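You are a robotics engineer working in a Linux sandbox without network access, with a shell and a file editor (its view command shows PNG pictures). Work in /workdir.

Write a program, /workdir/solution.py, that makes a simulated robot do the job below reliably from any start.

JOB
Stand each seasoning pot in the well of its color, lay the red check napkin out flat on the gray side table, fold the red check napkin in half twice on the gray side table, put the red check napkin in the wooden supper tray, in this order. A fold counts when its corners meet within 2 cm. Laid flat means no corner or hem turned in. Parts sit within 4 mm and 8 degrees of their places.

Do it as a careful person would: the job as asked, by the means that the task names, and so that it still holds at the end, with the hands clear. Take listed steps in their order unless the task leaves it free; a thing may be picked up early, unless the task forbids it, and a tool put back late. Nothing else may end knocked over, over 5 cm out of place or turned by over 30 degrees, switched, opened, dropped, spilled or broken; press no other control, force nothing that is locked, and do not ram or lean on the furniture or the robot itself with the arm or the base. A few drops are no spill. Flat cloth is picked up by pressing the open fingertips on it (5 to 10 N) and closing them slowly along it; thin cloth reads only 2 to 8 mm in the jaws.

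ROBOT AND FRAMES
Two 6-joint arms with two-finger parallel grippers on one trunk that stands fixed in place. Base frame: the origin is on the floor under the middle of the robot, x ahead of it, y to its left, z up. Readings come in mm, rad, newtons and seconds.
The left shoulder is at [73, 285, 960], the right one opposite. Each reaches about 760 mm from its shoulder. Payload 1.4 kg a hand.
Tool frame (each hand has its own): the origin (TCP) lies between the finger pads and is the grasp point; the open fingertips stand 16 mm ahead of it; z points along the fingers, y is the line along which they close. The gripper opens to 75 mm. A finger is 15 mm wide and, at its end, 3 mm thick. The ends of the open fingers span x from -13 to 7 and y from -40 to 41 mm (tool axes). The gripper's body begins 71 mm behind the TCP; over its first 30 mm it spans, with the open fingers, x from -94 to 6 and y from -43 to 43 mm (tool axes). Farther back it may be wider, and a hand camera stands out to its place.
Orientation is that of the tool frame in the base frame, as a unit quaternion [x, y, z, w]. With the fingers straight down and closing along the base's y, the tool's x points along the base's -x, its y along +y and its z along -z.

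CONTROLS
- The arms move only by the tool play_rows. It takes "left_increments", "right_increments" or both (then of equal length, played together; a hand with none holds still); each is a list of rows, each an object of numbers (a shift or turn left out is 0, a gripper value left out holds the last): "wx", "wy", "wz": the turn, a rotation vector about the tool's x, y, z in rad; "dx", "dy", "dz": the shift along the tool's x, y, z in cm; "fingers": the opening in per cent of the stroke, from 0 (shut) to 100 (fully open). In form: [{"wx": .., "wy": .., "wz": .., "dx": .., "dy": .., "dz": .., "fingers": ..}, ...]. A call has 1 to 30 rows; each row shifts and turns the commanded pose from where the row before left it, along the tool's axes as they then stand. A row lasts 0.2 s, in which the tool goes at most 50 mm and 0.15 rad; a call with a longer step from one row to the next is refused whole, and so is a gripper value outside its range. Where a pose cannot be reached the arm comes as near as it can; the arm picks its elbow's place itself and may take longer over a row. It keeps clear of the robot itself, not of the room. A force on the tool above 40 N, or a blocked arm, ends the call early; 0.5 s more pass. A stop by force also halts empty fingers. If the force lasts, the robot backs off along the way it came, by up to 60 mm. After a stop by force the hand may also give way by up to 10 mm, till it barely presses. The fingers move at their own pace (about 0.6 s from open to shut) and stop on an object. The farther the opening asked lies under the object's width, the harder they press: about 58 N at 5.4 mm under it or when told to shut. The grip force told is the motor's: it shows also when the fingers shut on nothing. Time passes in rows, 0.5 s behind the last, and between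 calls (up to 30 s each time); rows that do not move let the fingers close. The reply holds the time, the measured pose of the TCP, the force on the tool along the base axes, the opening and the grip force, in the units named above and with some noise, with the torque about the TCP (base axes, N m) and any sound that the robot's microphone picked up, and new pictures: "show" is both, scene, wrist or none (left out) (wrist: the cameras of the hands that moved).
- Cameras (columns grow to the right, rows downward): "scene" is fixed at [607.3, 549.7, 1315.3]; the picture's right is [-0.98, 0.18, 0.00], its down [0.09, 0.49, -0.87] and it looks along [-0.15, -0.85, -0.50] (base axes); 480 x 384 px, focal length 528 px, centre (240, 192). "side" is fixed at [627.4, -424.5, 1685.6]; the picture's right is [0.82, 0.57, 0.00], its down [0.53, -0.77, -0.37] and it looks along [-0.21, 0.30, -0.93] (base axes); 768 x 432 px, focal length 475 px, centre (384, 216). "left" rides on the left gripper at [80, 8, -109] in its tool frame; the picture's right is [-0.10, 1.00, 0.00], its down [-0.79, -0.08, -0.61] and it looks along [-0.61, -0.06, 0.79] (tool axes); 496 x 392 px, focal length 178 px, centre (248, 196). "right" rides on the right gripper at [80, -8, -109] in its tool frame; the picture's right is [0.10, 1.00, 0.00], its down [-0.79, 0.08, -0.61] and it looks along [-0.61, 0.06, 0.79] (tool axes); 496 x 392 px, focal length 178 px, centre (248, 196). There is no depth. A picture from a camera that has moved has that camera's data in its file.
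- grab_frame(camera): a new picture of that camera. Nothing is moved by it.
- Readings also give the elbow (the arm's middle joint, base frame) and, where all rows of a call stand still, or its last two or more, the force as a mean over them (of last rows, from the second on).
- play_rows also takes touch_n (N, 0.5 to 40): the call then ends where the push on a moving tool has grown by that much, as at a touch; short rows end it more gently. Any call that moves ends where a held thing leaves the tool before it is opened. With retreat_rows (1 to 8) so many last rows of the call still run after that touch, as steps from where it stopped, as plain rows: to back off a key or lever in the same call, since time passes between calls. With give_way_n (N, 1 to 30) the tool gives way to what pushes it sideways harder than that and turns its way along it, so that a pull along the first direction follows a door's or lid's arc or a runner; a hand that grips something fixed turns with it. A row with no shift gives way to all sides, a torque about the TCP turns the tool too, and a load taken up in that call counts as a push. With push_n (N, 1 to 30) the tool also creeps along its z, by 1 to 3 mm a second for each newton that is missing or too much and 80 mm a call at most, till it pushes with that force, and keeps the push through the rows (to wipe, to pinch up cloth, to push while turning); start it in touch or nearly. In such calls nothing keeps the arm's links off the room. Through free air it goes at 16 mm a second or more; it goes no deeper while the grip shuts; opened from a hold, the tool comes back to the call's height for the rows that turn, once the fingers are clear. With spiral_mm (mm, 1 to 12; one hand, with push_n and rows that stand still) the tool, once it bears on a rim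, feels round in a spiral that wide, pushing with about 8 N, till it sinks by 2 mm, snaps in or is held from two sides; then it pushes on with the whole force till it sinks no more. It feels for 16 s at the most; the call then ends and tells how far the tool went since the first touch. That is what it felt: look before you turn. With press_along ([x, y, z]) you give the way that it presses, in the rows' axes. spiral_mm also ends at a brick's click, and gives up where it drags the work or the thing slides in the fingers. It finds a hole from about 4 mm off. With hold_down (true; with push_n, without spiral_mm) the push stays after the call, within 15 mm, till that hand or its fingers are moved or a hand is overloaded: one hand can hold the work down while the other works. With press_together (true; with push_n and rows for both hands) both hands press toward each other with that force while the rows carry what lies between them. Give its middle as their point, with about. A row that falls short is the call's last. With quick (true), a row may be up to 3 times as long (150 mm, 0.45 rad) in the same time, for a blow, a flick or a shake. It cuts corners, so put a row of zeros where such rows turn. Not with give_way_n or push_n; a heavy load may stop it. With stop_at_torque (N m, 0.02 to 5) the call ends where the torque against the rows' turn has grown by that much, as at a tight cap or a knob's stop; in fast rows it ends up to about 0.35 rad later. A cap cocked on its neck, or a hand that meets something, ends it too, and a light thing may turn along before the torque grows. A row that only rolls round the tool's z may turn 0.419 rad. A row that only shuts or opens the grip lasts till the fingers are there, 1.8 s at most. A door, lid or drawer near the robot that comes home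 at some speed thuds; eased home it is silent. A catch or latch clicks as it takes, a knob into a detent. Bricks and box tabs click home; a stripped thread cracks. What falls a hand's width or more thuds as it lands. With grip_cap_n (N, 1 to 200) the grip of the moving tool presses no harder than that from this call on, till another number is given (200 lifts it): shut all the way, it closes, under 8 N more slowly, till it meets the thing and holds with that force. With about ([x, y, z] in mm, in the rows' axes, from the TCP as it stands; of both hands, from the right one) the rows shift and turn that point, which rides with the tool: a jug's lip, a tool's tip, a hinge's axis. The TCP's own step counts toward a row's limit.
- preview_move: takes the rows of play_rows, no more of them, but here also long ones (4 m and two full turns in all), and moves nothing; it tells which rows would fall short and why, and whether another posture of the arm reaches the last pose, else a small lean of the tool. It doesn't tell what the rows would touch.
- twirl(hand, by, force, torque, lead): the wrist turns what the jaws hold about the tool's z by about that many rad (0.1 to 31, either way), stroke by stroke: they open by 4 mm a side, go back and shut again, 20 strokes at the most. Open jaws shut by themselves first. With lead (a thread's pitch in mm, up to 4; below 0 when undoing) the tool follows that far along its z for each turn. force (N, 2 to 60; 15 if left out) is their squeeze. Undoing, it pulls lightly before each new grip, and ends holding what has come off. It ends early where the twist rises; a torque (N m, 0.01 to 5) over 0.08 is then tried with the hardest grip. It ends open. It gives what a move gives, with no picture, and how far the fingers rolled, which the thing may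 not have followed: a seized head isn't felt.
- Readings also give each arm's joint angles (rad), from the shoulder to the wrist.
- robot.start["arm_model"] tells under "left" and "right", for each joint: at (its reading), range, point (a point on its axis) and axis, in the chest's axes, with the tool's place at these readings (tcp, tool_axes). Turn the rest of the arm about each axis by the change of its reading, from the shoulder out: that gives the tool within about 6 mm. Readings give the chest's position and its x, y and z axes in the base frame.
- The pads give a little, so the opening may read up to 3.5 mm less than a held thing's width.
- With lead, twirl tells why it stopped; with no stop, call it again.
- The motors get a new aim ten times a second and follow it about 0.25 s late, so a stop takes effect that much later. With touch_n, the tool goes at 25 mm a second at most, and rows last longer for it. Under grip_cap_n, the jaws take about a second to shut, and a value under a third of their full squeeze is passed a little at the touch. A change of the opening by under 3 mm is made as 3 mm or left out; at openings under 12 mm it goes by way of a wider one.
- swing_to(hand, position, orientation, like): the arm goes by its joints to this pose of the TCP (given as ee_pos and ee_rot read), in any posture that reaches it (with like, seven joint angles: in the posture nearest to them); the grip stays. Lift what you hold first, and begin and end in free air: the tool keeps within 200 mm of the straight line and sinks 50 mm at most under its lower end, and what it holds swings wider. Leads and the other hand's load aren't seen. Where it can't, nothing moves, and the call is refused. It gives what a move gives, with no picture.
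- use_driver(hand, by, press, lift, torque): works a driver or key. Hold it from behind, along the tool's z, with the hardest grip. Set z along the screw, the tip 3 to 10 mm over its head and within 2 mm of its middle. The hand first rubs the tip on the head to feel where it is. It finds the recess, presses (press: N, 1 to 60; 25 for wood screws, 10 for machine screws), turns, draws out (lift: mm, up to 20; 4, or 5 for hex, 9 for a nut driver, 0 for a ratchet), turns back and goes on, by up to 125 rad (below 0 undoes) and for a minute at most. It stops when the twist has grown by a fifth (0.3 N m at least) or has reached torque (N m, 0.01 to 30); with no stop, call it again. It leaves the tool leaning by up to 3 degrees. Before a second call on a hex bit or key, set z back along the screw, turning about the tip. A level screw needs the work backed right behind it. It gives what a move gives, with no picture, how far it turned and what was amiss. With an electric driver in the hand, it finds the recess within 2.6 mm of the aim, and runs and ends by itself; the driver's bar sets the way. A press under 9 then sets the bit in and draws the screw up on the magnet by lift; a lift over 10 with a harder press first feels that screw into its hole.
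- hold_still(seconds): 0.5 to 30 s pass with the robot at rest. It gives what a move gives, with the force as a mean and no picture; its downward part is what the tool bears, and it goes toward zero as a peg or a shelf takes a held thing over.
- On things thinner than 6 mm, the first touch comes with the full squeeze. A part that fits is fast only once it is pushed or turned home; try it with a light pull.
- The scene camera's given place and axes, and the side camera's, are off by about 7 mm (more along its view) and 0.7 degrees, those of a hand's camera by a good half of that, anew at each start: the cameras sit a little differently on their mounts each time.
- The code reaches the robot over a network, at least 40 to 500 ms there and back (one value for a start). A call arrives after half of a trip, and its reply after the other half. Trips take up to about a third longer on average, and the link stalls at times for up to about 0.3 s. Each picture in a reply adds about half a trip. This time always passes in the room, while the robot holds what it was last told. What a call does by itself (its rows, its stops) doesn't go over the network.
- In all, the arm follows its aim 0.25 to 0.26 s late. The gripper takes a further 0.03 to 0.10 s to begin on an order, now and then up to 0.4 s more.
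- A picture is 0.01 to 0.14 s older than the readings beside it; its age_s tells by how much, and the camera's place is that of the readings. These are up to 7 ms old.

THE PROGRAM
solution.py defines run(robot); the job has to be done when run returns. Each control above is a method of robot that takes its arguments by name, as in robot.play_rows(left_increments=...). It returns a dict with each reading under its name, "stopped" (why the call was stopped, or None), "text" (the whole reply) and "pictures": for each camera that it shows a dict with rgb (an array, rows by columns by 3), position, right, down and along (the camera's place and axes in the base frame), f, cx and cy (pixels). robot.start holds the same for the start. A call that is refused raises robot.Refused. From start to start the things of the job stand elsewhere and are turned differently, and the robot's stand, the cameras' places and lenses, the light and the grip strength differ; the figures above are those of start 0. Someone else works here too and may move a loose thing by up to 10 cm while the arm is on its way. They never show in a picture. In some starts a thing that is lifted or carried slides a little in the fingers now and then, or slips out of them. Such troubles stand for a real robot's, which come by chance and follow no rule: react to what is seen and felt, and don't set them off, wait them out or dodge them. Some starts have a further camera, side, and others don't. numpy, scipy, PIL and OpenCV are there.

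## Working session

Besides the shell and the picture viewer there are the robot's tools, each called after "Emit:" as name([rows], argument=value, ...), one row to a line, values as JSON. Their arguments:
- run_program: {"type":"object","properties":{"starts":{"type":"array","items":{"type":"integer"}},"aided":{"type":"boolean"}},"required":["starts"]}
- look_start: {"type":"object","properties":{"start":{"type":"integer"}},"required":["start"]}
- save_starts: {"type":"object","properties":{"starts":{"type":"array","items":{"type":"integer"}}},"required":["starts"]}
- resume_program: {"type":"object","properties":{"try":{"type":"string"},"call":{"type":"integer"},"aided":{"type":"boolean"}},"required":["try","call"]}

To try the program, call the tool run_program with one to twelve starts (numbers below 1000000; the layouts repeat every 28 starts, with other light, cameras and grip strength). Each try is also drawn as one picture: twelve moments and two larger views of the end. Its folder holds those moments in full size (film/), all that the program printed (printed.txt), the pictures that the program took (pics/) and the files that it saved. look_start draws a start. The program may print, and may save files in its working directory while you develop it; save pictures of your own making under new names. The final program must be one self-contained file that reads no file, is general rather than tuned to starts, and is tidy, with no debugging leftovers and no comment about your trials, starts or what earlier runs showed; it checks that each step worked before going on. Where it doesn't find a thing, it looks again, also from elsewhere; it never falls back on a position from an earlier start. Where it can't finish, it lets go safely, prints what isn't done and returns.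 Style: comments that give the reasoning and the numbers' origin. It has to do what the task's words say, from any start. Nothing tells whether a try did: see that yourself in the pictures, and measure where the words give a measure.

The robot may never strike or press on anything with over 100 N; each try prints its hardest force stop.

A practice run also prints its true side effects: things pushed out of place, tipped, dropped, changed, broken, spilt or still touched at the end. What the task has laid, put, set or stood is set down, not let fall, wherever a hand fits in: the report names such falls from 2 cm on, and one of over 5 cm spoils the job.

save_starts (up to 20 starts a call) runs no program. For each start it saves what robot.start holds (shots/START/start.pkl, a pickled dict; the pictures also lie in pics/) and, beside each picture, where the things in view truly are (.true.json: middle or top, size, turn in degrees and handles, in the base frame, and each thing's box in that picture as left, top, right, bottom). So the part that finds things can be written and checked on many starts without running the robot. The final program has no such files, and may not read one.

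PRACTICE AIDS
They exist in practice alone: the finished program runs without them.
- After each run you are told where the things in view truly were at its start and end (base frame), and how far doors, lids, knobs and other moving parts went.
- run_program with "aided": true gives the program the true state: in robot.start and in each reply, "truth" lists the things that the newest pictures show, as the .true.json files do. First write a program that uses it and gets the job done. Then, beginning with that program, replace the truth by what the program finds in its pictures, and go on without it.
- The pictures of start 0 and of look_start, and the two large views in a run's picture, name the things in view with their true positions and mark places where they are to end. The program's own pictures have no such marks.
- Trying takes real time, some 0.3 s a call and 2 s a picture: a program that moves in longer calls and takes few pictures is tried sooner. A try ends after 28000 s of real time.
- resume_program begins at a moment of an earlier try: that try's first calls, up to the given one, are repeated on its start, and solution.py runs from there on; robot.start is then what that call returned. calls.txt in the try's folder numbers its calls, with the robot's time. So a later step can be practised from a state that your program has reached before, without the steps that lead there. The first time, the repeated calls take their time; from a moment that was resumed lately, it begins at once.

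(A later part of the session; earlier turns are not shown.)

```bash
cd /workdir; cat src/75_spread.py
```

```text
# ------------------------------------------------------- spreading the napkin
FREE_MIDDLES = (313, 335, 352)   # y of the napkin's middle: between the tray and the neighbours, or more to the left
HANG_Z = 1040.0           # the napkin's length over the table
LEAST_SPAN = 85.0         # between two pinches, which only hands that lean apart can manage
CORNER_INSET = 55.0       # a pinch nearer to a corner leaves it curled
STROKE = 62.0             # the cloth in a pinch's ridge, and on from there towards the corner
# The ways of the fingertips (x, height) that lay a hanging napkin down. Held by a hem, it is drawn over
# the table's edge, which irons it. A heap is laid towards the robot, so that what hung free lies beyond.
HEM_LAYING = ((-272, 297), (-268, 225), (-232, 145), (-170, 80), (-100, 42), (-35, 20), (10, 12), (34, 6))
HEAP_LAYING = ((50, 297), (60, 215), (15, 175), (-60, 125), (-125, 60), (-170, 12))
# The same for a hem that is held by its faces, with the fingers' tilt.
FLIPPING = ((-256, 60, -15), (-266, 180, -5), (-274, 297, 0), (-270, 225, 0), (-232, 145, 5), (-170, 80, 15), (-100, 42, 25),
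            (-35, 20, 30), (5, 12, 30), (24, 6, 30))


def survey_cloth(rig):
    """These views cover the free table from both sides, without the hand in the way."""
    views = []
    rig.park_both()
    rig.grip({hand: 75 for hand in SIDE})
    for hand, tour in (("left", [(-20, 410, -15)]), ("right", [(-150, 300, 5), (-40, 280, 10), (70, 320, 15)])):
        poses = [rig.vantage(hand, place(rig.room, [x, y, TABLE_Z]), 960, heading, 0) for x, y, heading in tour]
        views += [rig.look_from(hand, pose) for pose in poses if pose]
        rig.park(hand)
    return Sight(views, place(rig.room, [-310, 100, 0]), place(rig.room, [WALLS[0], 522, 0]), CLOTH_Z - 1)


class Hold:
    """Two points to pinch, on the napkin's side `out`."""

    def __init__(self, merit, points, out, on_hem):
        self.merit, self.out, self.on_hem = merit, unit(at(out, 0)), on_hem
        self.points = [at(point, CLOTH_Z) for point in points]
        self.middle = np.mean(self.points, 0)
        self.wide = on_hem and np.linalg.norm(points[1] - points[0]) > 160


class Flipping:
    """What is done with a hem that is held by its faces."""

    def onward(self, rig, points, push):
        return carrying(rig, on_line(rig, points, push), FLIPPING[:4]) + carrying(rig, on_line(rig, points, 0), FLIPPING[4:])

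    def carry(self, rig, way):
        """Lift the napkin until it hangs before the table, and lay it down the other way up."""
        follow(rig, way[:3], step=20)
        follow(rig, way[3:], step=15)
        DEBUG_SYM(rig, 'laid')


class Hem(Flipping):
    """A piece of hem that lies in the open on the napkin's side `out`, as far as it can be followed. For both of
    its ends, `corners` tells whether a corner belongs there, `whole` whether that shows, and `ends` how far along it lies."""

    def __init__(self, sight, patch, k):
        junctions = patch.hems[k]
        self.sight, self.out = sight, unit(np.mean([STEPS[k] @ patch.nodes[index][1] for index in junctions], 0))
        self.along = np.array([-self.out[1], self.out[0]])
        line = [patch.nodes[index][0] for index in junctions]
        (self.ends, self.hidden), (self.corners, self.whole) = np.zeros((2, 2)), np.zeros((2, 2), bool)
        for i, sign in enumerate((-1, 1)):
            step, side = STEPS[(k + sign) % 4], patch.hems[(k + sign) % 4]
            last = max(junctions, key=lambda index: step @ index)
            missing = step @ np.subtract(side[0], last) if len(side) > 1 else -1
            self.corners[i] = 0 <= missing < 5
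            if self.corners[i]:
                self.ends[i] = sign * patch.nodes[last][0] @ self.along + CHECK * (1 + missing)
                self.whole[i] = all(patch.shows(sight, last + (missing + 0.5) * step + STEPS[k] / 2, way) for way in (step, STEPS[k]))
                self.hidden[i] = CHECK * missing * (not self.whole[i])
            else:
                line += list(sight.outline(patch.nodes[last][0] + CHECK * self.out, sign * self.along, self.out) - CHECK * self.out)
                self.ends[i] = max(sign * self.along @ point for point in line)
        self.line = np.array(sorted(line, key=lambda point: point @ self.along))
        self.complete = self.corners.all() and patch.steps_across(STEPS[k - 1]) == CHECKS - 2
        self.merit = (60 + 7 * len(junctions) + self.spans(CORNER_INSET).sum() + 29 * (self.corners + 0.7 * self.whole).sum()
                      + self.complete * (40 + 40 * self.whole.sum()))
        if len(patch.hems[k - 2]) > 7 and patch.steps_across(STEPS[k]) < CHECKS - 2:
            self.merit -= 70   # this hem or the opposite one is a fold
        # A short straight edge without a corner may as well be a fold.
        self.sure = self.corners.any() or len(junctions) >= 10

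    def spans(self, inset):
        """How far along the hem the hands go, if they keep `inset` from its corners."""
        spans = self.ends - np.where(self.corners, inset, 12)
        if not self.corners.all():
            spans -= ~self.corners * max(spans.sum() - (CHECK * CHECKS - 2 * np.mean(inset)), 0) / (~self.corners).sum()
        return spans

    def points(self, spans, depth):
        return np.array([s * self.along + (np.interp(s, self.line @ self.along, self.line @ self.out) + CHECK - depth) * self.out
                         for s in spans * [-1, 1]])

    def hold(self):
        spans = self.spans(CORNER_INSET)
        spans += self.corners * np.clip(135 - spans.sum(), 0, 12)
        return Hold(self.merit, self.points(spans, CHECK), self.out, True)

    def abreast(self, depth):
        """A point for each hand, this deep in from the hem, when that faces the robot."""
        return dict(zip(SIDE, (at(point, CLOTH_Z) for point in self.points(self.spans(INSET + self.hidden), depth))))


class OpenSheet(Sheet, Flipping):
    """The napkin when it lies open but for its corners."""

    def __init__(self, rig, sight):
        super().__init__(rig, sight)
        for hand, sign in SIDE.items():
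            missing = min(self.missing(sign * self.left, -self.ahead))
            self.insets[hand] += CHECK * min(missing, 4) * (missing > 1)

    def missing(self, side, end):
        """How many checks do not show at the corner in these directions, along its end and along its side."""
        corner = self.middle + (self.half_width - 0.5) * side + (CHECKS - 1) / 2 * end
        return [next((k for k in range(CHECKS) if self.patch.shows(self.sight, corner - k * along, out)), CHECKS)
                for along, out in ((side, end), (end, side))]

    def flap(self, side, end):
        """The length of the part that is turned in there, along the same two hems. A shadow may pass for a check, but not for a junction."""
        junction = (self.middle + (CHECKS / 2 - 1) * (side + end)).round().astype(int)
        lost = [next((k for k in range(7) if tuple(junction - k * along) in self.patch.nodes), 0) for along in (side, end)]
        legs = CHECK * (np.maximum(self.missing(side, end), lost) + 0.5)
        return np.maximum(legs, legs.max() / 2)

    def smooth(self, rig):
        """Sweep out all corners, for one that only stands up cannot be told from above."""
        for side, end in ((self.left, -self.ahead), (self.left, self.ahead), (-self.left, self.ahead), (-self.left, -self.ahead)):
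            a, b = self.flap(side, end)
            corner, steps = self.patch.around(self.middle + CHECKS / 2 * (side + end))
            out, tip_depth = unit(at((side / a + end / b) @ steps, 0)), 2 * a * b / np.hypot(a, b)
            DEBUG_CORNER(rig, corner, a, b)
            for depth in [tip_depth + 15] * int(53 < tip_depth < 125) + [68] * int(tip_depth < 125):
                any(sweep(rig, at(corner, CLOTH_Z) - (depth + more) * out, out) for more in (0, 14))
            DEBUG_CORNER(rig, corner)


def hems(sight):
    """The hems in all views together and in each of them."""
    found = [Hem(part, patch, k) for part in [sight] + sight.parts for patch in part.patches for k in range(4) if len(patch.hems[k]) > 1]
    return [hem for hem in found if hem.sure]


def heap_holds(rig, sight, inset):
    """Holds on any two ends of whatever lies there."""
    cloth = footprint(rig, sight)
    if not len(cloth):
        return
    ends = [cloth[np.argsort(abs(s.max() - s - np.clip((np.ptp(s) - 105) / 2, 25, inset)))[:len(cloth) // 6 + 1]].mean(0)
            for s in circle(16) @ cloth.T]
    for i, j in zip(*np.triu_indices(16, 4)):
        across = np.cross(UP, at(ends[j] - ends[i], 0))
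        if j - i <= 12 and np.linalg.norm(across) > LEAST_SPAN and abs(unit(across)[0]) > 0.5:
            out = (ends[i] + ends[j]) / 2 - cloth.mean(0)
            yield Hold(0.5 * np.linalg.norm(across), (ends[i], ends[j]), out, False)


def pair(middle, line, width, **options):
    """A station with both hands on a level line of this bearing, from the right hand to the left one."""
    return Station({hand: middle + SIDE[hand] * width / 2 * towards(line) for hand in SIDE},
                   rot_z(np.radians(line - 90)), **options)


class Spreading:
    """Lifting the napkin by a hold, stretching it, and laying it down with its middle at `y`."""

    def __init__(self, rig, hold, sight):
        self.rig, self.hold, self.sight, self.y, self.way = rig, hold, sight, None, None
        self.care = 1 if hold.on_hem else 0.03
        self.across = 90 + np.degrees(rig.room[2])
        left = np.cross(UP, hold.out) if hold.on_hem else towards(self.across)
        self.tips = dict(zip(SIDE, sorted(hold.points, key=lambda point: -point @ left)))

    def hanging(self, width):
        return pair(place(self.rig.room, [-110, self.y, HANG_Z]), self.across, width, care=0.4 * self.care)

    def lifting(self, tips):
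        """The napkin is peeled off the table before it is turned, since dragging it sideways would roll it up."""
        middle, chord = (tips["left"] + tips["right"]) / 2, tips["left"] - tips["right"]
        line, width, top = bearing(chord), np.linalg.norm(chord), self.hanging(0).tips["left"]
        peel = -self.hold.out if self.hold.on_hem else (top - middle) / 100
        points = [at(middle + back * peel, z) for back, z in ((0, 810), (20, 890), (45, 965), (70, HANG_Z))]
        turned = [pair(point, line, width, care=0.4 * self.care) for point in points]
        turned += [pair(points[-1] + s * (top - points[-1]), line + s * wrap(self.across - line), width, care=0.4 * self.care)
                   for s in (1 / 3, 2 / 3)]
        return turned + [self.hanging(width)]

    def laying(self, width):
        strokes = {hand: SIDE[hand] * STROKE * towards(self.across) for hand in SIDE}
        return [pair(place(self.rig.room, [x, self.y, CLOTH_Z + z]), self.across, width, care=self.care * (0.4 + ramp(z, 200, 50)),
                     strokes=strokes if z < 8 and self.hold.wide else ())
                for x, z in (HEM_LAYING if self.hold.on_hem else HEAP_LAYING)]

    def plan(self):
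        """Plan the whole way, and return its cost."""
        chord, plans = self.tips["left"] - self.tips["right"], [(BARRED, None, None)]
        if (abs(wrap(self.across - bearing(chord))) > 105 or np.linalg.norm(chord) < LEAST_SPAN   # the arms cannot cross
                or len(on_table(self.rig, np.array(self.hold.points)[:, :2])) < 2):
            return BARRED
        for self.y in FREE_MIDDLES:
            plan = plan_way(self.rig, taking(self.tips, rot_z(np.radians(bearing(chord) - 90)), self.care) + self.lifting(self.tips)
                            + self.laying(np.linalg.norm(chord)), PINCH_OPENING)
            plans += [(*plan, self.y)] if plan else []
            if plan and plan[0] < 70:
                break
        cost, self.way, self.y = min(plans, key=lambda plan: plan[0])
        return cost

    def pull_taut(self):
        """Move the hands apart until they lag, which they do by 1 mm for each newton. Returns their span."""
        rig, width = self.rig, span(self.rig)
        while width < 330 and width - span(rig) < 7 and all(holds_cloth(rig, hand) for hand in SIDE):
            width += 12
            plan = plan_way(rig, [self.hanging(width)], 10, held=True)
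            if not plan:
                break
            follow(rig, plan[1], step=12)
        LOG('   taut', round(width), round(span(rig)), rig.opening('left'), rig.opening('right'))
        return span(rig) - 3

    def run(self):
        """False if the napkin could not be taken by this hold."""
        rig, hold = self.rig, self.hold
        LOG('OP', 'wide' if hold.wide else 'hem' if hold.on_hem else 'heap', round(bearing(hold.out)), round(hold.merit), self.y, [within(rig.room, p)[:2].round().tolist() for p in hold.points])
        tips = take(rig, self.way[:2], self.sight if hold.on_hem else None, -8 * hold.on_hem * hold.out)
        if not tips:
            return False
        up = self.lifting(tips)
        way = held_way(rig, up + self.laying(np.linalg.norm(tips["left"] - tips["right"])), PINCH_OPENING)
        if not way:
            let_go(rig, SIDE)
            return False
        follow(rig, way[:len(up)], step=25)
        width = self.pull_taut()
        if not all(holds_cloth(rig, hand) for hand in SIDE):
            raise Trouble("the napkin has slipped")
        downs = (held_way(rig, self.laying(narrower), PINCH_OPENING) for narrower in np.arange(width, 70, -25))
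        follow(rig, next(filter(None, downs), way[len(up):]), step=15)
        if hold.wide:
            # One hand smooths its corner while the other one holds the hem.
            unpinch(rig, "right", -STROKE * towards(self.across))
            press_cloth(rig, ["right"], [{}] * 3, 10, hold_down=True)
            unpinch(rig, "left", STROKE * towards(self.across))
            withdraw(rig, SIDE, 65)
        else:
            let_go(rig, SIDE)
        return True


class Peeling:
    """Opening a neatly folded napkin by its far side. Fingers that shut across an edge get the upper half only."""

    def __init__(self, rig, sight):
        patch = sight.patches[0]
        (middle, left), out = patch.frame(90), side_facing(sight, 0)
        aside = max(patch.steps_across(left) / 2 + 1 - CORNER_INSET / CHECK, 3.2) * left
        points = [at(patch.around(middle + sign * aside)[0], CLOTH_Z) for sign in SIDE.values()]
        self.rig, self.way = rig, None
        self.hold = Hold(600, [p + (sight.reach(p, out) - 10) * out for p in points], out, True)
        self.tips = dict(zip(SIDE, self.hold.points))

    def plan(self):
        rig, middle = self.rig, at(self.hold.middle, CLOTH_Z)
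        width, y = np.linalg.norm(self.tips["left"] - self.tips["right"]), np.clip(within(rig.room, middle)[1], 313, 352)
        ends = {hand: place(rig.room, [0, y + sign * width / 2, CLOTH_Z]) for hand, sign in SIDE.items()}
        plan = plan_way(rig, taking(self.tips, rot_z(np.radians(bearing(self.hold.out) + 90)), 20)
                        + carrying(rig, self.tips, ((0, 40, 0), (-50, 140, 0)))
                        + carrying(rig, ends, ((-230, 240, 0),) + FLIPPING[2:]), PINCH_OPENING)
        cost, self.way = plan or (BARRED, None)
        return cost

    def run(self):
        LOG('OP peel')
        if not take(self.rig, self.way[:2]):
            return False
        follow(self.rig, self.way[2:], step=15)
        let_go(self.rig, SIDE)
        return True


def span(rig):
    return np.linalg.norm(tip(rig, "left") - tip(rig, "right"))


class Spreader:
    """Opens the napkin step by step, and keeps in mind what the earlier steps have shown."""

    def __init__(self, rig):
        self.rig = rig
        self.missed = []            # the middles of holds that could not be taken
        self.most, self.whim, self.slides = 0, 0, 0
        self.smoothed = False       # since it was last lifted
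        self.patience = 9           # for the steps of `finish` in a row

    def options(self, sight):
        """Merit, middle and move for the best holds, the best first. When those have not helped, chance gets a say."""
        rig, count = self.rig, len(sight.patches[0].nodes) if sight.patches else 0
        if not self.slides:
            self.whim = 0 if count > self.most + 10 or not self.most else min(self.whim + 15, 70)
        self.most = max(self.most, count, 1)
        moves = [(hold.merit, hold, Spreading(rig, hold, sight)) for hold in heap_holds(rig, sight, 42 + 6 * min(len(self.missed), 2))]
        if count_folds(sight) and rig.dice.random() < 0.6:
            peeling = Peeling(rig, sight)
            moves.append((peeling.hold.merit, peeling.hold, peeling))
        for hem in hems(sight):
            hold = hem.hold()
            # Hands take the napkin's sides only at full stretch and twisted.
            moves.append((hem.merit - 100 * ramp(hem.out[0], 0.5, 0.1), hold, Spreading(rig, hold, sight)))
            if hem.spans(INSET + hem.hidden).sum() > 110 and hem.out[0] < 0.45 and self.slides < 3:
                moves.append((hem.merit + 20 + 70 * hem.complete, hold, Scooping(rig, hem)))
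        # Several views may show the same hem, which shall not get several chances.
        luck = (not self.slides) * self.whim * rig.dice.normal(0, [1, 1, 0])
        options = [(merit + luck @ hold.out + rig.dice.normal(0, self.whim / 5), hold.middle, move) for merit, hold, move in moves
                   if all(np.linalg.norm(hold.middle - other) > 18 for other in self.missed)]
        return sorted(options, key=lambda option: -option[0])[:30]

    def finish(self, sheet):
        """Corners that are turned in on top can be swept open, and turning the napkin over brings the others
        to the top. False if neither can be done."""
        smooth, self.smoothed = not self.smoothed and sheet.half_width == CHECKS / 2, True
        self.patience -= 1
        if smooth:
            LOG('OP smooth')
            sheet.smooth(self.rig)
            return True
        scooping = Scooping(self.rig, sheet)
        if scooping.plan() >= BARRED:
            return False
        self.smoothed = not scooping.scooping
        scooping.run()
        return True

    def step(self, sight):
        if count_folds(sight) == 0 and self.patience > 0 and self.finish(OpenSheet(self.rig, sight)):
            return
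        self.smoothed, self.patience = False, 9
        options, best = self.options(sight), (-np.inf, None, None)
        for merit, middle, move in options:
            cost = move.plan() if merit - 10 > best[0] else BARRED
            if cost < BARRED and merit - 0.6 * cost > best[0]:
                best = merit - 0.6 * cost, middle, move
        _, middle, move = best
        LOG('   options', [(round(m), type(h).__name__[:2], round(bearing(h.piece.out if type(h) is Scooping else h.hold.out))) for m, _, h in options[:7]], 'best', round(max(best[0], -999)), 'whim', self.whim)
        self.slides = self.slides + 1 if isinstance(move, Scooping) and not move.scooping else 0
        if not move:
            LOG('OP fetch')
            self.missed = []
            fetch(self.rig, sight)
            return
        self.missed.append(middle)
        if move.run():
            self.missed = []
        else: LOG('OP miss')


def fetch(rig, sight):
    """Draw the napkin, by its leading part, to where both hands reach it."""
    cloth = footprint(rig, sight)
    if not len(cloth):
        return False
    shift = place(rig.room, [-110, FREE_MIDDLES[0], 0]) - at(cloth.mean(0), 0)
    leading = cloth[cloth @ shift[:2] >= np.percentile(cloth @ shift[:2], rig.dice.uniform(0, 60))]
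    point = at(leading[np.linalg.norm(leading - leading.mean(0), axis=1).argmin()], sight.plane.z + 1)
    for lift in (130, 60):
        ends = [point + lift * UP, point + shift + lift * UP, point + shift + 25 * unit(shift) + 15 * UP]
        way = cheapest(plan_way(rig, taking({hand: point}, np.eye(3), 0.02) + [Station({hand: end}, np.eye(3), 0.02) for end in ends],
                                PINCH_OPENING) for hand in SIDE)
        if way:
            break
    if not way or not take(rig, way[:1]):
        return False
    follow(rig, way[1:])
    let_go(rig, way[0])
    return True


def set_down(rig):
    """After any trouble with the napkin: bring it down on the free table with one hand, and park both."""
    holding = [hand for hand in SIDE if holds_cloth(rig, hand)]
    for hand in SIDE:
        if hand not in holding[-1:]:
            let_go(rig, [hand])
            rig.park(hand)
    for hand in holding[-1:]:
        start, end = tip(rig, hand), place(rig.room, [-130, FREE_MIDDLES[0] + 60 * SIDE[hand], CLOTH_Z + 15])
        points = [at(start, max(start[2], 900)), at(end + [120, 0, 0], max(start[2], 900)), end + [70, 0, 90], end]
        way = held_way(rig, [Station({hand: point}, np.eye(3), 0.02) for point in points], PINCH_OPENING)
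        if not way:
            raise Trouble("there is no way to set the napkin down")
        follow(rig, way)
        let_go(rig, [hand])
        rig.park(hand)
```

```bash
cd /workdir; cat src/80_fold.py src/85_napkin.py; cat dev/e61.py; cat dev/build.py
```

```text
# --------------------------------------------------------- folding the napkin
# The ways of the fingertips (x, height, tilt of the fingers towards the robot). Going up, they draw the
# far end within reach. Going down, x counts from that end, and the last stretch is steep, so that
# the lower half is not dragged along.
FOLD_RISE = ((-256, 60, -15), (-260, 158, -5), (-232, 138, 0))
FOLD_DESCENT = ((-100, 88, 15), (-60, 52, 28), (-40, 26, 35), (-35, 6, 35))
FAR_END = -88.0
# In the second fold the inner layer has the shorter way round the crease, and gains 11 mm on the outer one.
# The first fold leaves that layer half of this behind, which is to its right.
FOLD_AIMS = {1: (6.0, -3.0), 2: (2.0, 6.0)}
STRIP_MIDDLE, SQUARE_MIDDLE = (-112, 340), (-82, 317)


class Folding(Sheet):
    """A sheet whose near end is to be laid on its far one."""

    def onward(self, rig, points, push):
        return carrying(rig, on_line(rig, points, push), FOLD_RISE) + carrying(rig, on_line(rig, points, FAR_END), FOLD_DESCENT)

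    def far_end(self, rig):
        """Where each hand has to go to meet the far end. Each looks for itself, which cancels most of its errors."""
        ends, tips = self.abreast(CHECK * CHECKS), on_line(rig, {hand: tip(rig, hand) for hand in SIDE}, FAR_END)
        shifts = {}
        for hand in SIDE:
            shift, misfit = self.sight.shift_in(rig.look(hand), ends[hand], tips[hand] - ends[hand], 28)
            LOG('   far', hand, within(rig.room, ends[hand] + shift), misfit)
            if misfit < 0.2:
                shifts[hand] = shift
        ends = {hand: end + shifts.get(hand, shifts.get(OTHER[hand], tips[hand] - end)) for hand, end in ends.items()}
        # The hands keep their distance.
        aside = np.mean([within(rig.room, ends[hand])[1] - within(rig.room, tips[hand])[1] for hand in SIDE])
        aim = at(FOLD_AIMS[1 if self.half_width > 7 else 2], 0)
        return {hand: place(rig.room, aim + [within(rig.room, ends[hand])[0], within(rig.room, tips[hand])[1] + aside, CLOTH_Z])
                for hand in SIDE}

    def carry(self, rig, way):
        """Carry the near end over to the far one."""
        follow(rig, way[:len(FOLD_RISE)], step=12)
        DEBUG_SYM(rig, 'apex')
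        way = held_way(rig, carrying(rig, self.far_end(rig), FOLD_DESCENT), 20) or way[len(FOLD_RISE):]
        follow(rig, way[:-1], step=10)
        DEBUG_SYM(rig, 'over')
        errors = {hand: way[-2][hand][0] - rig.tool(hand)[0] for hand in SIDE}
        LOG('   errors', errors, [ANGLES(R) for p, R in way[-1].values()])
        follow(rig, [{hand: (p + errors[hand], R) for hand, (p, R) in way[-1].items()}], step=6)
        DEBUG_SYM(rig, 'down')


def fold(rig, sight):
    """One step towards the next fold. False if it cannot be made."""
    scooping = Scooping(rig, Folding(rig, sight))
    return scooping.plan() < BARRED and scooping.run()


def swivel(rig, sight, lines, margin, turn, goal):
    """Slide the napkin by its ends in one of the directions `lines`. False if that is out of reach."""
    inner = on_table(rig, sight.xy[cv2.erode(sight.cloth, disc(int(margin * 4 / 3)), borderValue=0) > 0])
    pairs = [{hand: at(inner[(SIDE[hand] * inner @ towards(line)[:2]).argmax()], CLOTH_Z) for hand in SIDE}
             for line in lines if len(inner)]
    way = cheapest(slide_way(rig, pins, at(sight.points.mean(0), CLOTH_Z), turn, place(rig.room, at(goal, CLOTH_Z))) for pins in pairs)
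    return way and slide(rig, way)


def turn_strip(rig, sight):
    """Bring the once folded napkin's length in line with the table's depth, by its leading corners."""
    patch = sight.patches[0]
    middle, left = patch.frame(90)
    lengthwise = left if patch.steps_across(left) > 13 else -patch.frame(0)[1]
    line = bearing(lengthwise @ patch.around(middle, 5)[1]) % 360
    LOG('OP turn', round(line))
    return swivel(rig, sight, [line + 45, line + 25], 34, 180 + np.degrees(rig.room[2]) - line, STRIP_MIDDLE)


def turn_square(rig, sight, turn):
    """Turn the folded napkin under the open fingertips of one hand."""
    hand, centre, goal = "right", at(sight.points.mean(0), CLOTH_Z + 6), place(rig.room, at(SQUARE_MIDDLE, CLOTH_Z + 6))
    ways = [[tip_pose(centre + s * (goal - centre), aim(first + s * turn, lean)) for s in np.linspace(0, 1, 10)]
            for first in range(-150, 60, 10) for lean in (3, 10, 18)]
    way = max(ways, key=lambda way: min(min(rig.slack(hand, pose), rig.clearance(hand, pose) / 60, 0.4) for pose in way) + way[0][1][2, 2] * -1)
    LOG('OP spin', turn, ANGLES(way[0][1]), min(rig.slack(hand, pose) for pose in way))
    rig.travel(hand, (way[0][0] + 70 * UP, way[0][1]), opening=72)
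    touch(rig, hand, centre, way[0][1], 72, 5)
    sunk = way[0][0][2] - rig.tool(hand)[0][2] + 5
    rig.move({hand: [(way[0][0] + 12 * UP, way[0][1])]}, step=10)
    follow(rig, [{hand: (p - sunk * UP, R)} for p, R in way], step=9)
    withdraw(rig, [hand])
    return True


def to_tray(rig, sight, out, bite=35.0):
    """Take the folded napkin by the middle of its last crease, which faces `out`, and draw it over the rim into the tray.
    It stays low, so that its layers keep their hold on each other."""
    hand, opening, centre = "right", bite + 10, at(sight.points.mean(0), CLOTH_Z + 1)
    start = centre + (sight.reach(centre, out) - bite + opening / 2) * out
    (x, y, _), first = within(rig.cal.tray, start), bearing(out) - np.degrees(rig.cal.tray[2])
    # Each step has x, y, height, the way that the crease faces and the fingers' tilt.
    steps = [(x + 10, y - 10, 12, first, 12), (BAY[0] - 15, 230, 12, -45, 25), (BAY[0] + 8, 195, 15, -70, 25)]
    steps += [(BAY[0] + more, y, z, -90, tilt) for more, y, z, tilt in
              ((8, 160, 22, 25), (5, 128, 34, 25), (0, 70, 34, 25), (0, 0, 26, 25), (0, -50, 18, 18), (0, -66, 12, 18))]
    stations = [Station({hand: place(rig.cal.tray, [x, y, CLOTH_Z + z])},
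                        rot_z(np.radians(heading) + rig.cal.tray[2]) @ rot_y(np.radians(tilt)) @ rot_z(np.pi / 2), 5)
                for x, y, z, heading, tilt in steps]
    plan = plan_way(rig, [Station({hand: start}, rot_z(np.radians(bearing(out) + 90)), 100, {hand: 50 * UP})] + stations, opening)
    LOG('OP tray', x, y, first, plan and (round(plan[0]), [ANGLES(p[hand][1]) for p in plan[1]]))
    if not plan:
        return False
    R = plan[1][0][hand][1]
    rig.travel(hand, tip_pose(start + 70 * UP, R), opening=opening)
    touch(rig, hand, start, R, opening, 6)
    work_fingers(rig, [hand], 0, 8, 6)
    LOG('   w', rig.opening(hand))
    DEBUG_SYM(rig, 'pinched')
    taken = holds_cloth(rig, hand)
    if taken:
        follow(rig, plan[1][1:], step=12)
    DEBUG_SYM(rig, 'in')
    let_go(rig, [hand], 24)
    return taken


def survey_bay(rig):
    """The tray's large compartment, and the table up to a hand's width before it."""
    poses = [rig.vantage("right", place(rig.cal.tray, BAY + offset), 950, heading, 5) for offset, heading in (([0, 50, 0], 10), ([20, -20, 0], 0))]
    rig.grip({"right": 75})
    views = [rig.look_from("right", pose) for pose in poses if pose]
    rig.park("right")
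    return Sight(views, *(place(rig.cal.tray, BAY + corner) for corner in ([-112, -125, 0], [125, 190, 0])), TRAY_FLOOR_Z + 5)


def lies_in_bay(rig, sight):
    inside = abs(within(rig.cal.tray, np.c_[sight.points, 0 * sight.points[:, 0]]) - BAY)[:, :2] < BAY_HALF + 5
    return count_folds(sight) == 2 and inside.all(1).mean() > 0.97


# ------------------------------------------------------------------- the job
PATIENCE = 8        # steps without a new fold after which the napkin is spread afresh; a failed one counts twice
TIME_LIMIT = 5000   # s


class Napkin:
    """The napkin's way from the heap into the tray. Each step begins with a new look, which also checks the step before."""

    def __init__(self, rig):
        self.rig, self.spreader = rig, Spreader(rig)
        self.folds = None    # since it was last seen lying flat; None if it has to be spread
        self.steps = 0       # since `folds` last changed
        self.crease = None   # the bearing of the second crease, and the sight in which it has that

    def judge(self, sight):
        folds = count_folds(sight)
        if self.spreader.smoothed and lies_flat(sight):
            folds = 0
        elif self.folds is None or folds not in (self.folds, self.folds + 1):
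            folds = None
        self.steps = self.steps + 1 if folds == self.folds else 0
        self.folds = folds if self.steps < PATIENCE else None
        if self.folds == 2:
            heading = self.crease[0] + turned_by(self.crease[1], sight) if self.steps else 180
            self.crease = bearing(side_facing(sight, heading)), sight
        if self.folds is not None:
            self.spreader.smoothed = False
        if self.folds:
            self.spreader = Spreader(self.rig)

    def step(self):
        """True once it lies folded in the tray."""
        rig = self.rig
        sight = survey_cloth(rig)
        DEBUG_STATE(rig, self, sight)
        if not sight.checked or sight.area < 0.08 * (CHECK * CHECKS) ** 2:
            sight = survey_bay(rig)
            DEBUG_STATE(rig, self, sight, 'bay')
            if self.folds == 2 and lies_in_bay(rig, sight):
                return True
            self.folds = None
            if not (sight.checked and fetch(rig, sight)):
                raise Trouble("the napkin is not to be seen, or out of reach")
            return False
        self.judge(sight)
        DEBUG_JUDGED(rig, self, sight)
        if self.folds is None:
            self.spreader.step(sight)
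        elif not self.advance(sight):
            self.steps += 1
            self.spreader.patience -= 2
            self.folds = self.folds or None   # a missed hem may have been turned in
        return False

    def advance(self, sight):
        """False if the next step could not be made."""
        rig, patch = self.rig, sight.patches[0]
        if self.folds < 2:
            lengthwise = patch.steps_across(patch.frame(0)[1]) > 13
            return fold(rig, sight) if lengthwise else turn_strip(rig, sight)
        # The hand draws the napkin by its crease, so that has to face the tray.
        facing = wrap(self.crease[0] - np.degrees(rig.cal.tray[2]))
        if -110 < facing < -32 and self.steps != 5:
            return to_tray(rig, sight, towards(self.crease[0]))
        return turn_square(rig, sight, wrap(-45 - facing))


def stow_napkin(rig):
    napkin, troubles = Napkin(rig), 0
    while rig.reading["t"] < TIME_LIMIT and troubles < 5 and not DEBUG_LATE(napkin):
        try:
            if napkin.step():
                return
            troubles = max(troubles - 0.5, 0)
        except Trouble as trouble:
            DEBUG_TROUBLE(trouble)
            troubles += 1
            napkin.steps += 1
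            set_down(rig)
    raise Trouble("the napkin is not " + {None: "laid flat", 0: "folded", 1: "folded twice", 2: "in the tray"}[napkin.folds])


LIMIT = 2200
HIST = []
def DEBUG_PICK(rig, l):
    if not hasattr(rig, 'pick'): rig.pick = 0
    return l[(rig.pick + START) % len(l)]
def DEBUG_CORNER(rig, corner, a=None, b=None):
    c = TRUE(rig) + [3, -2, 0]; k = np.linalg.norm(c[:, :2] - corner, axis=1).argmin()
    if a is not None: rig.pick = getattr(rig, 'pick', 0) + (k == 0)
    LOG('   corner', k, 'before' if a else 'after', within(rig.room, at(corner, 0))[:2].round(), 'in', round(np.linalg.norm(c[k, :2] - corner)), 'z', round(c[k, 2] - 740), 'diag', round(418 - np.linalg.norm(c[k, :2] - c[k - 2, :2])), 'opp', c[k - 2, :2].round(), (round(a), round(b)) if a else ('tilt', DEBUG_PICK(rig, [3, 1])))
def DEBUG_SYM(rig, tag):
    if tag == 'up': return
    c = within(rig.room, TRUE(rig) + [3, 0, 0]) - [0, 0, 740]
    LOG('  ', tag, 'w', rig.opening('left'), rig.opening('right'), 'tips', *[within(rig.room, tip(rig, h)) - [0, 0, 740] for h in SIDE], c.round().astype(int).tolist())
    if tag in ('down', 'shut'): rig.look('left'); rig.look('right')
def DEBUG_STATE(rig, napkin, sight, tag=None):
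    rig.corners = None; d = CORN(rig, tag or 'op%d' % len(HIST))
    if tag: HIST.append(f'BAY{d} {count_folds(sight)} {lies_in_bay(rig, sight) if sight.area else None}')
def DEBUG_JUDGED(rig, napkin, sight):
    c = rig.corners; f = napkin.folds
    if c is None: HIST.append('?'); return
    d = np.sort(np.linalg.norm(c[:, None] - c[None], axis=2)[np.triu_indices(4, 1)])
    kind, value = {None: ('open', rig.open), 0: ('flat', d[0]), 1: ('strip', d[1]), 2: ('square', d[5])}[f]
    HIST.append(f'{kind[:2]}{value:.0f}' if f is not None else str(value)); LOG('STATE', kind, value, [len(p.nodes) for p in sight.patches][:3], 'folds', count_folds(sight), 'area', round(sight.area / 296 ** 2, 2), 'steps', napkin.steps, napkin.crease and round(napkin.crease[0]))
def DEBUG_LATE(napkin): return time.time() - T0 > LIMIT + 700 * (napkin.folds is not None)
def DEBUG_TROUBLE(e): LOG('TROUBLE', e); HIST.append('(' + str(e)[:30] + ')')
def run(robot):
    rig = dev_start(robot)
    try: stow_napkin(rig); HIST.append('DONE')
    except Trouble as e: HIST.append('END ' + str(e))
    print(*HIST)
import glob,sys
files=sorted(glob.glob('/workdir/src/[0-8]*.py'))+(sys.argv[1:] or ['/workdir/src/90_run.py'])
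open('/workdir/solution.py','w').write(''.join(open(f).read() for f in files))
```

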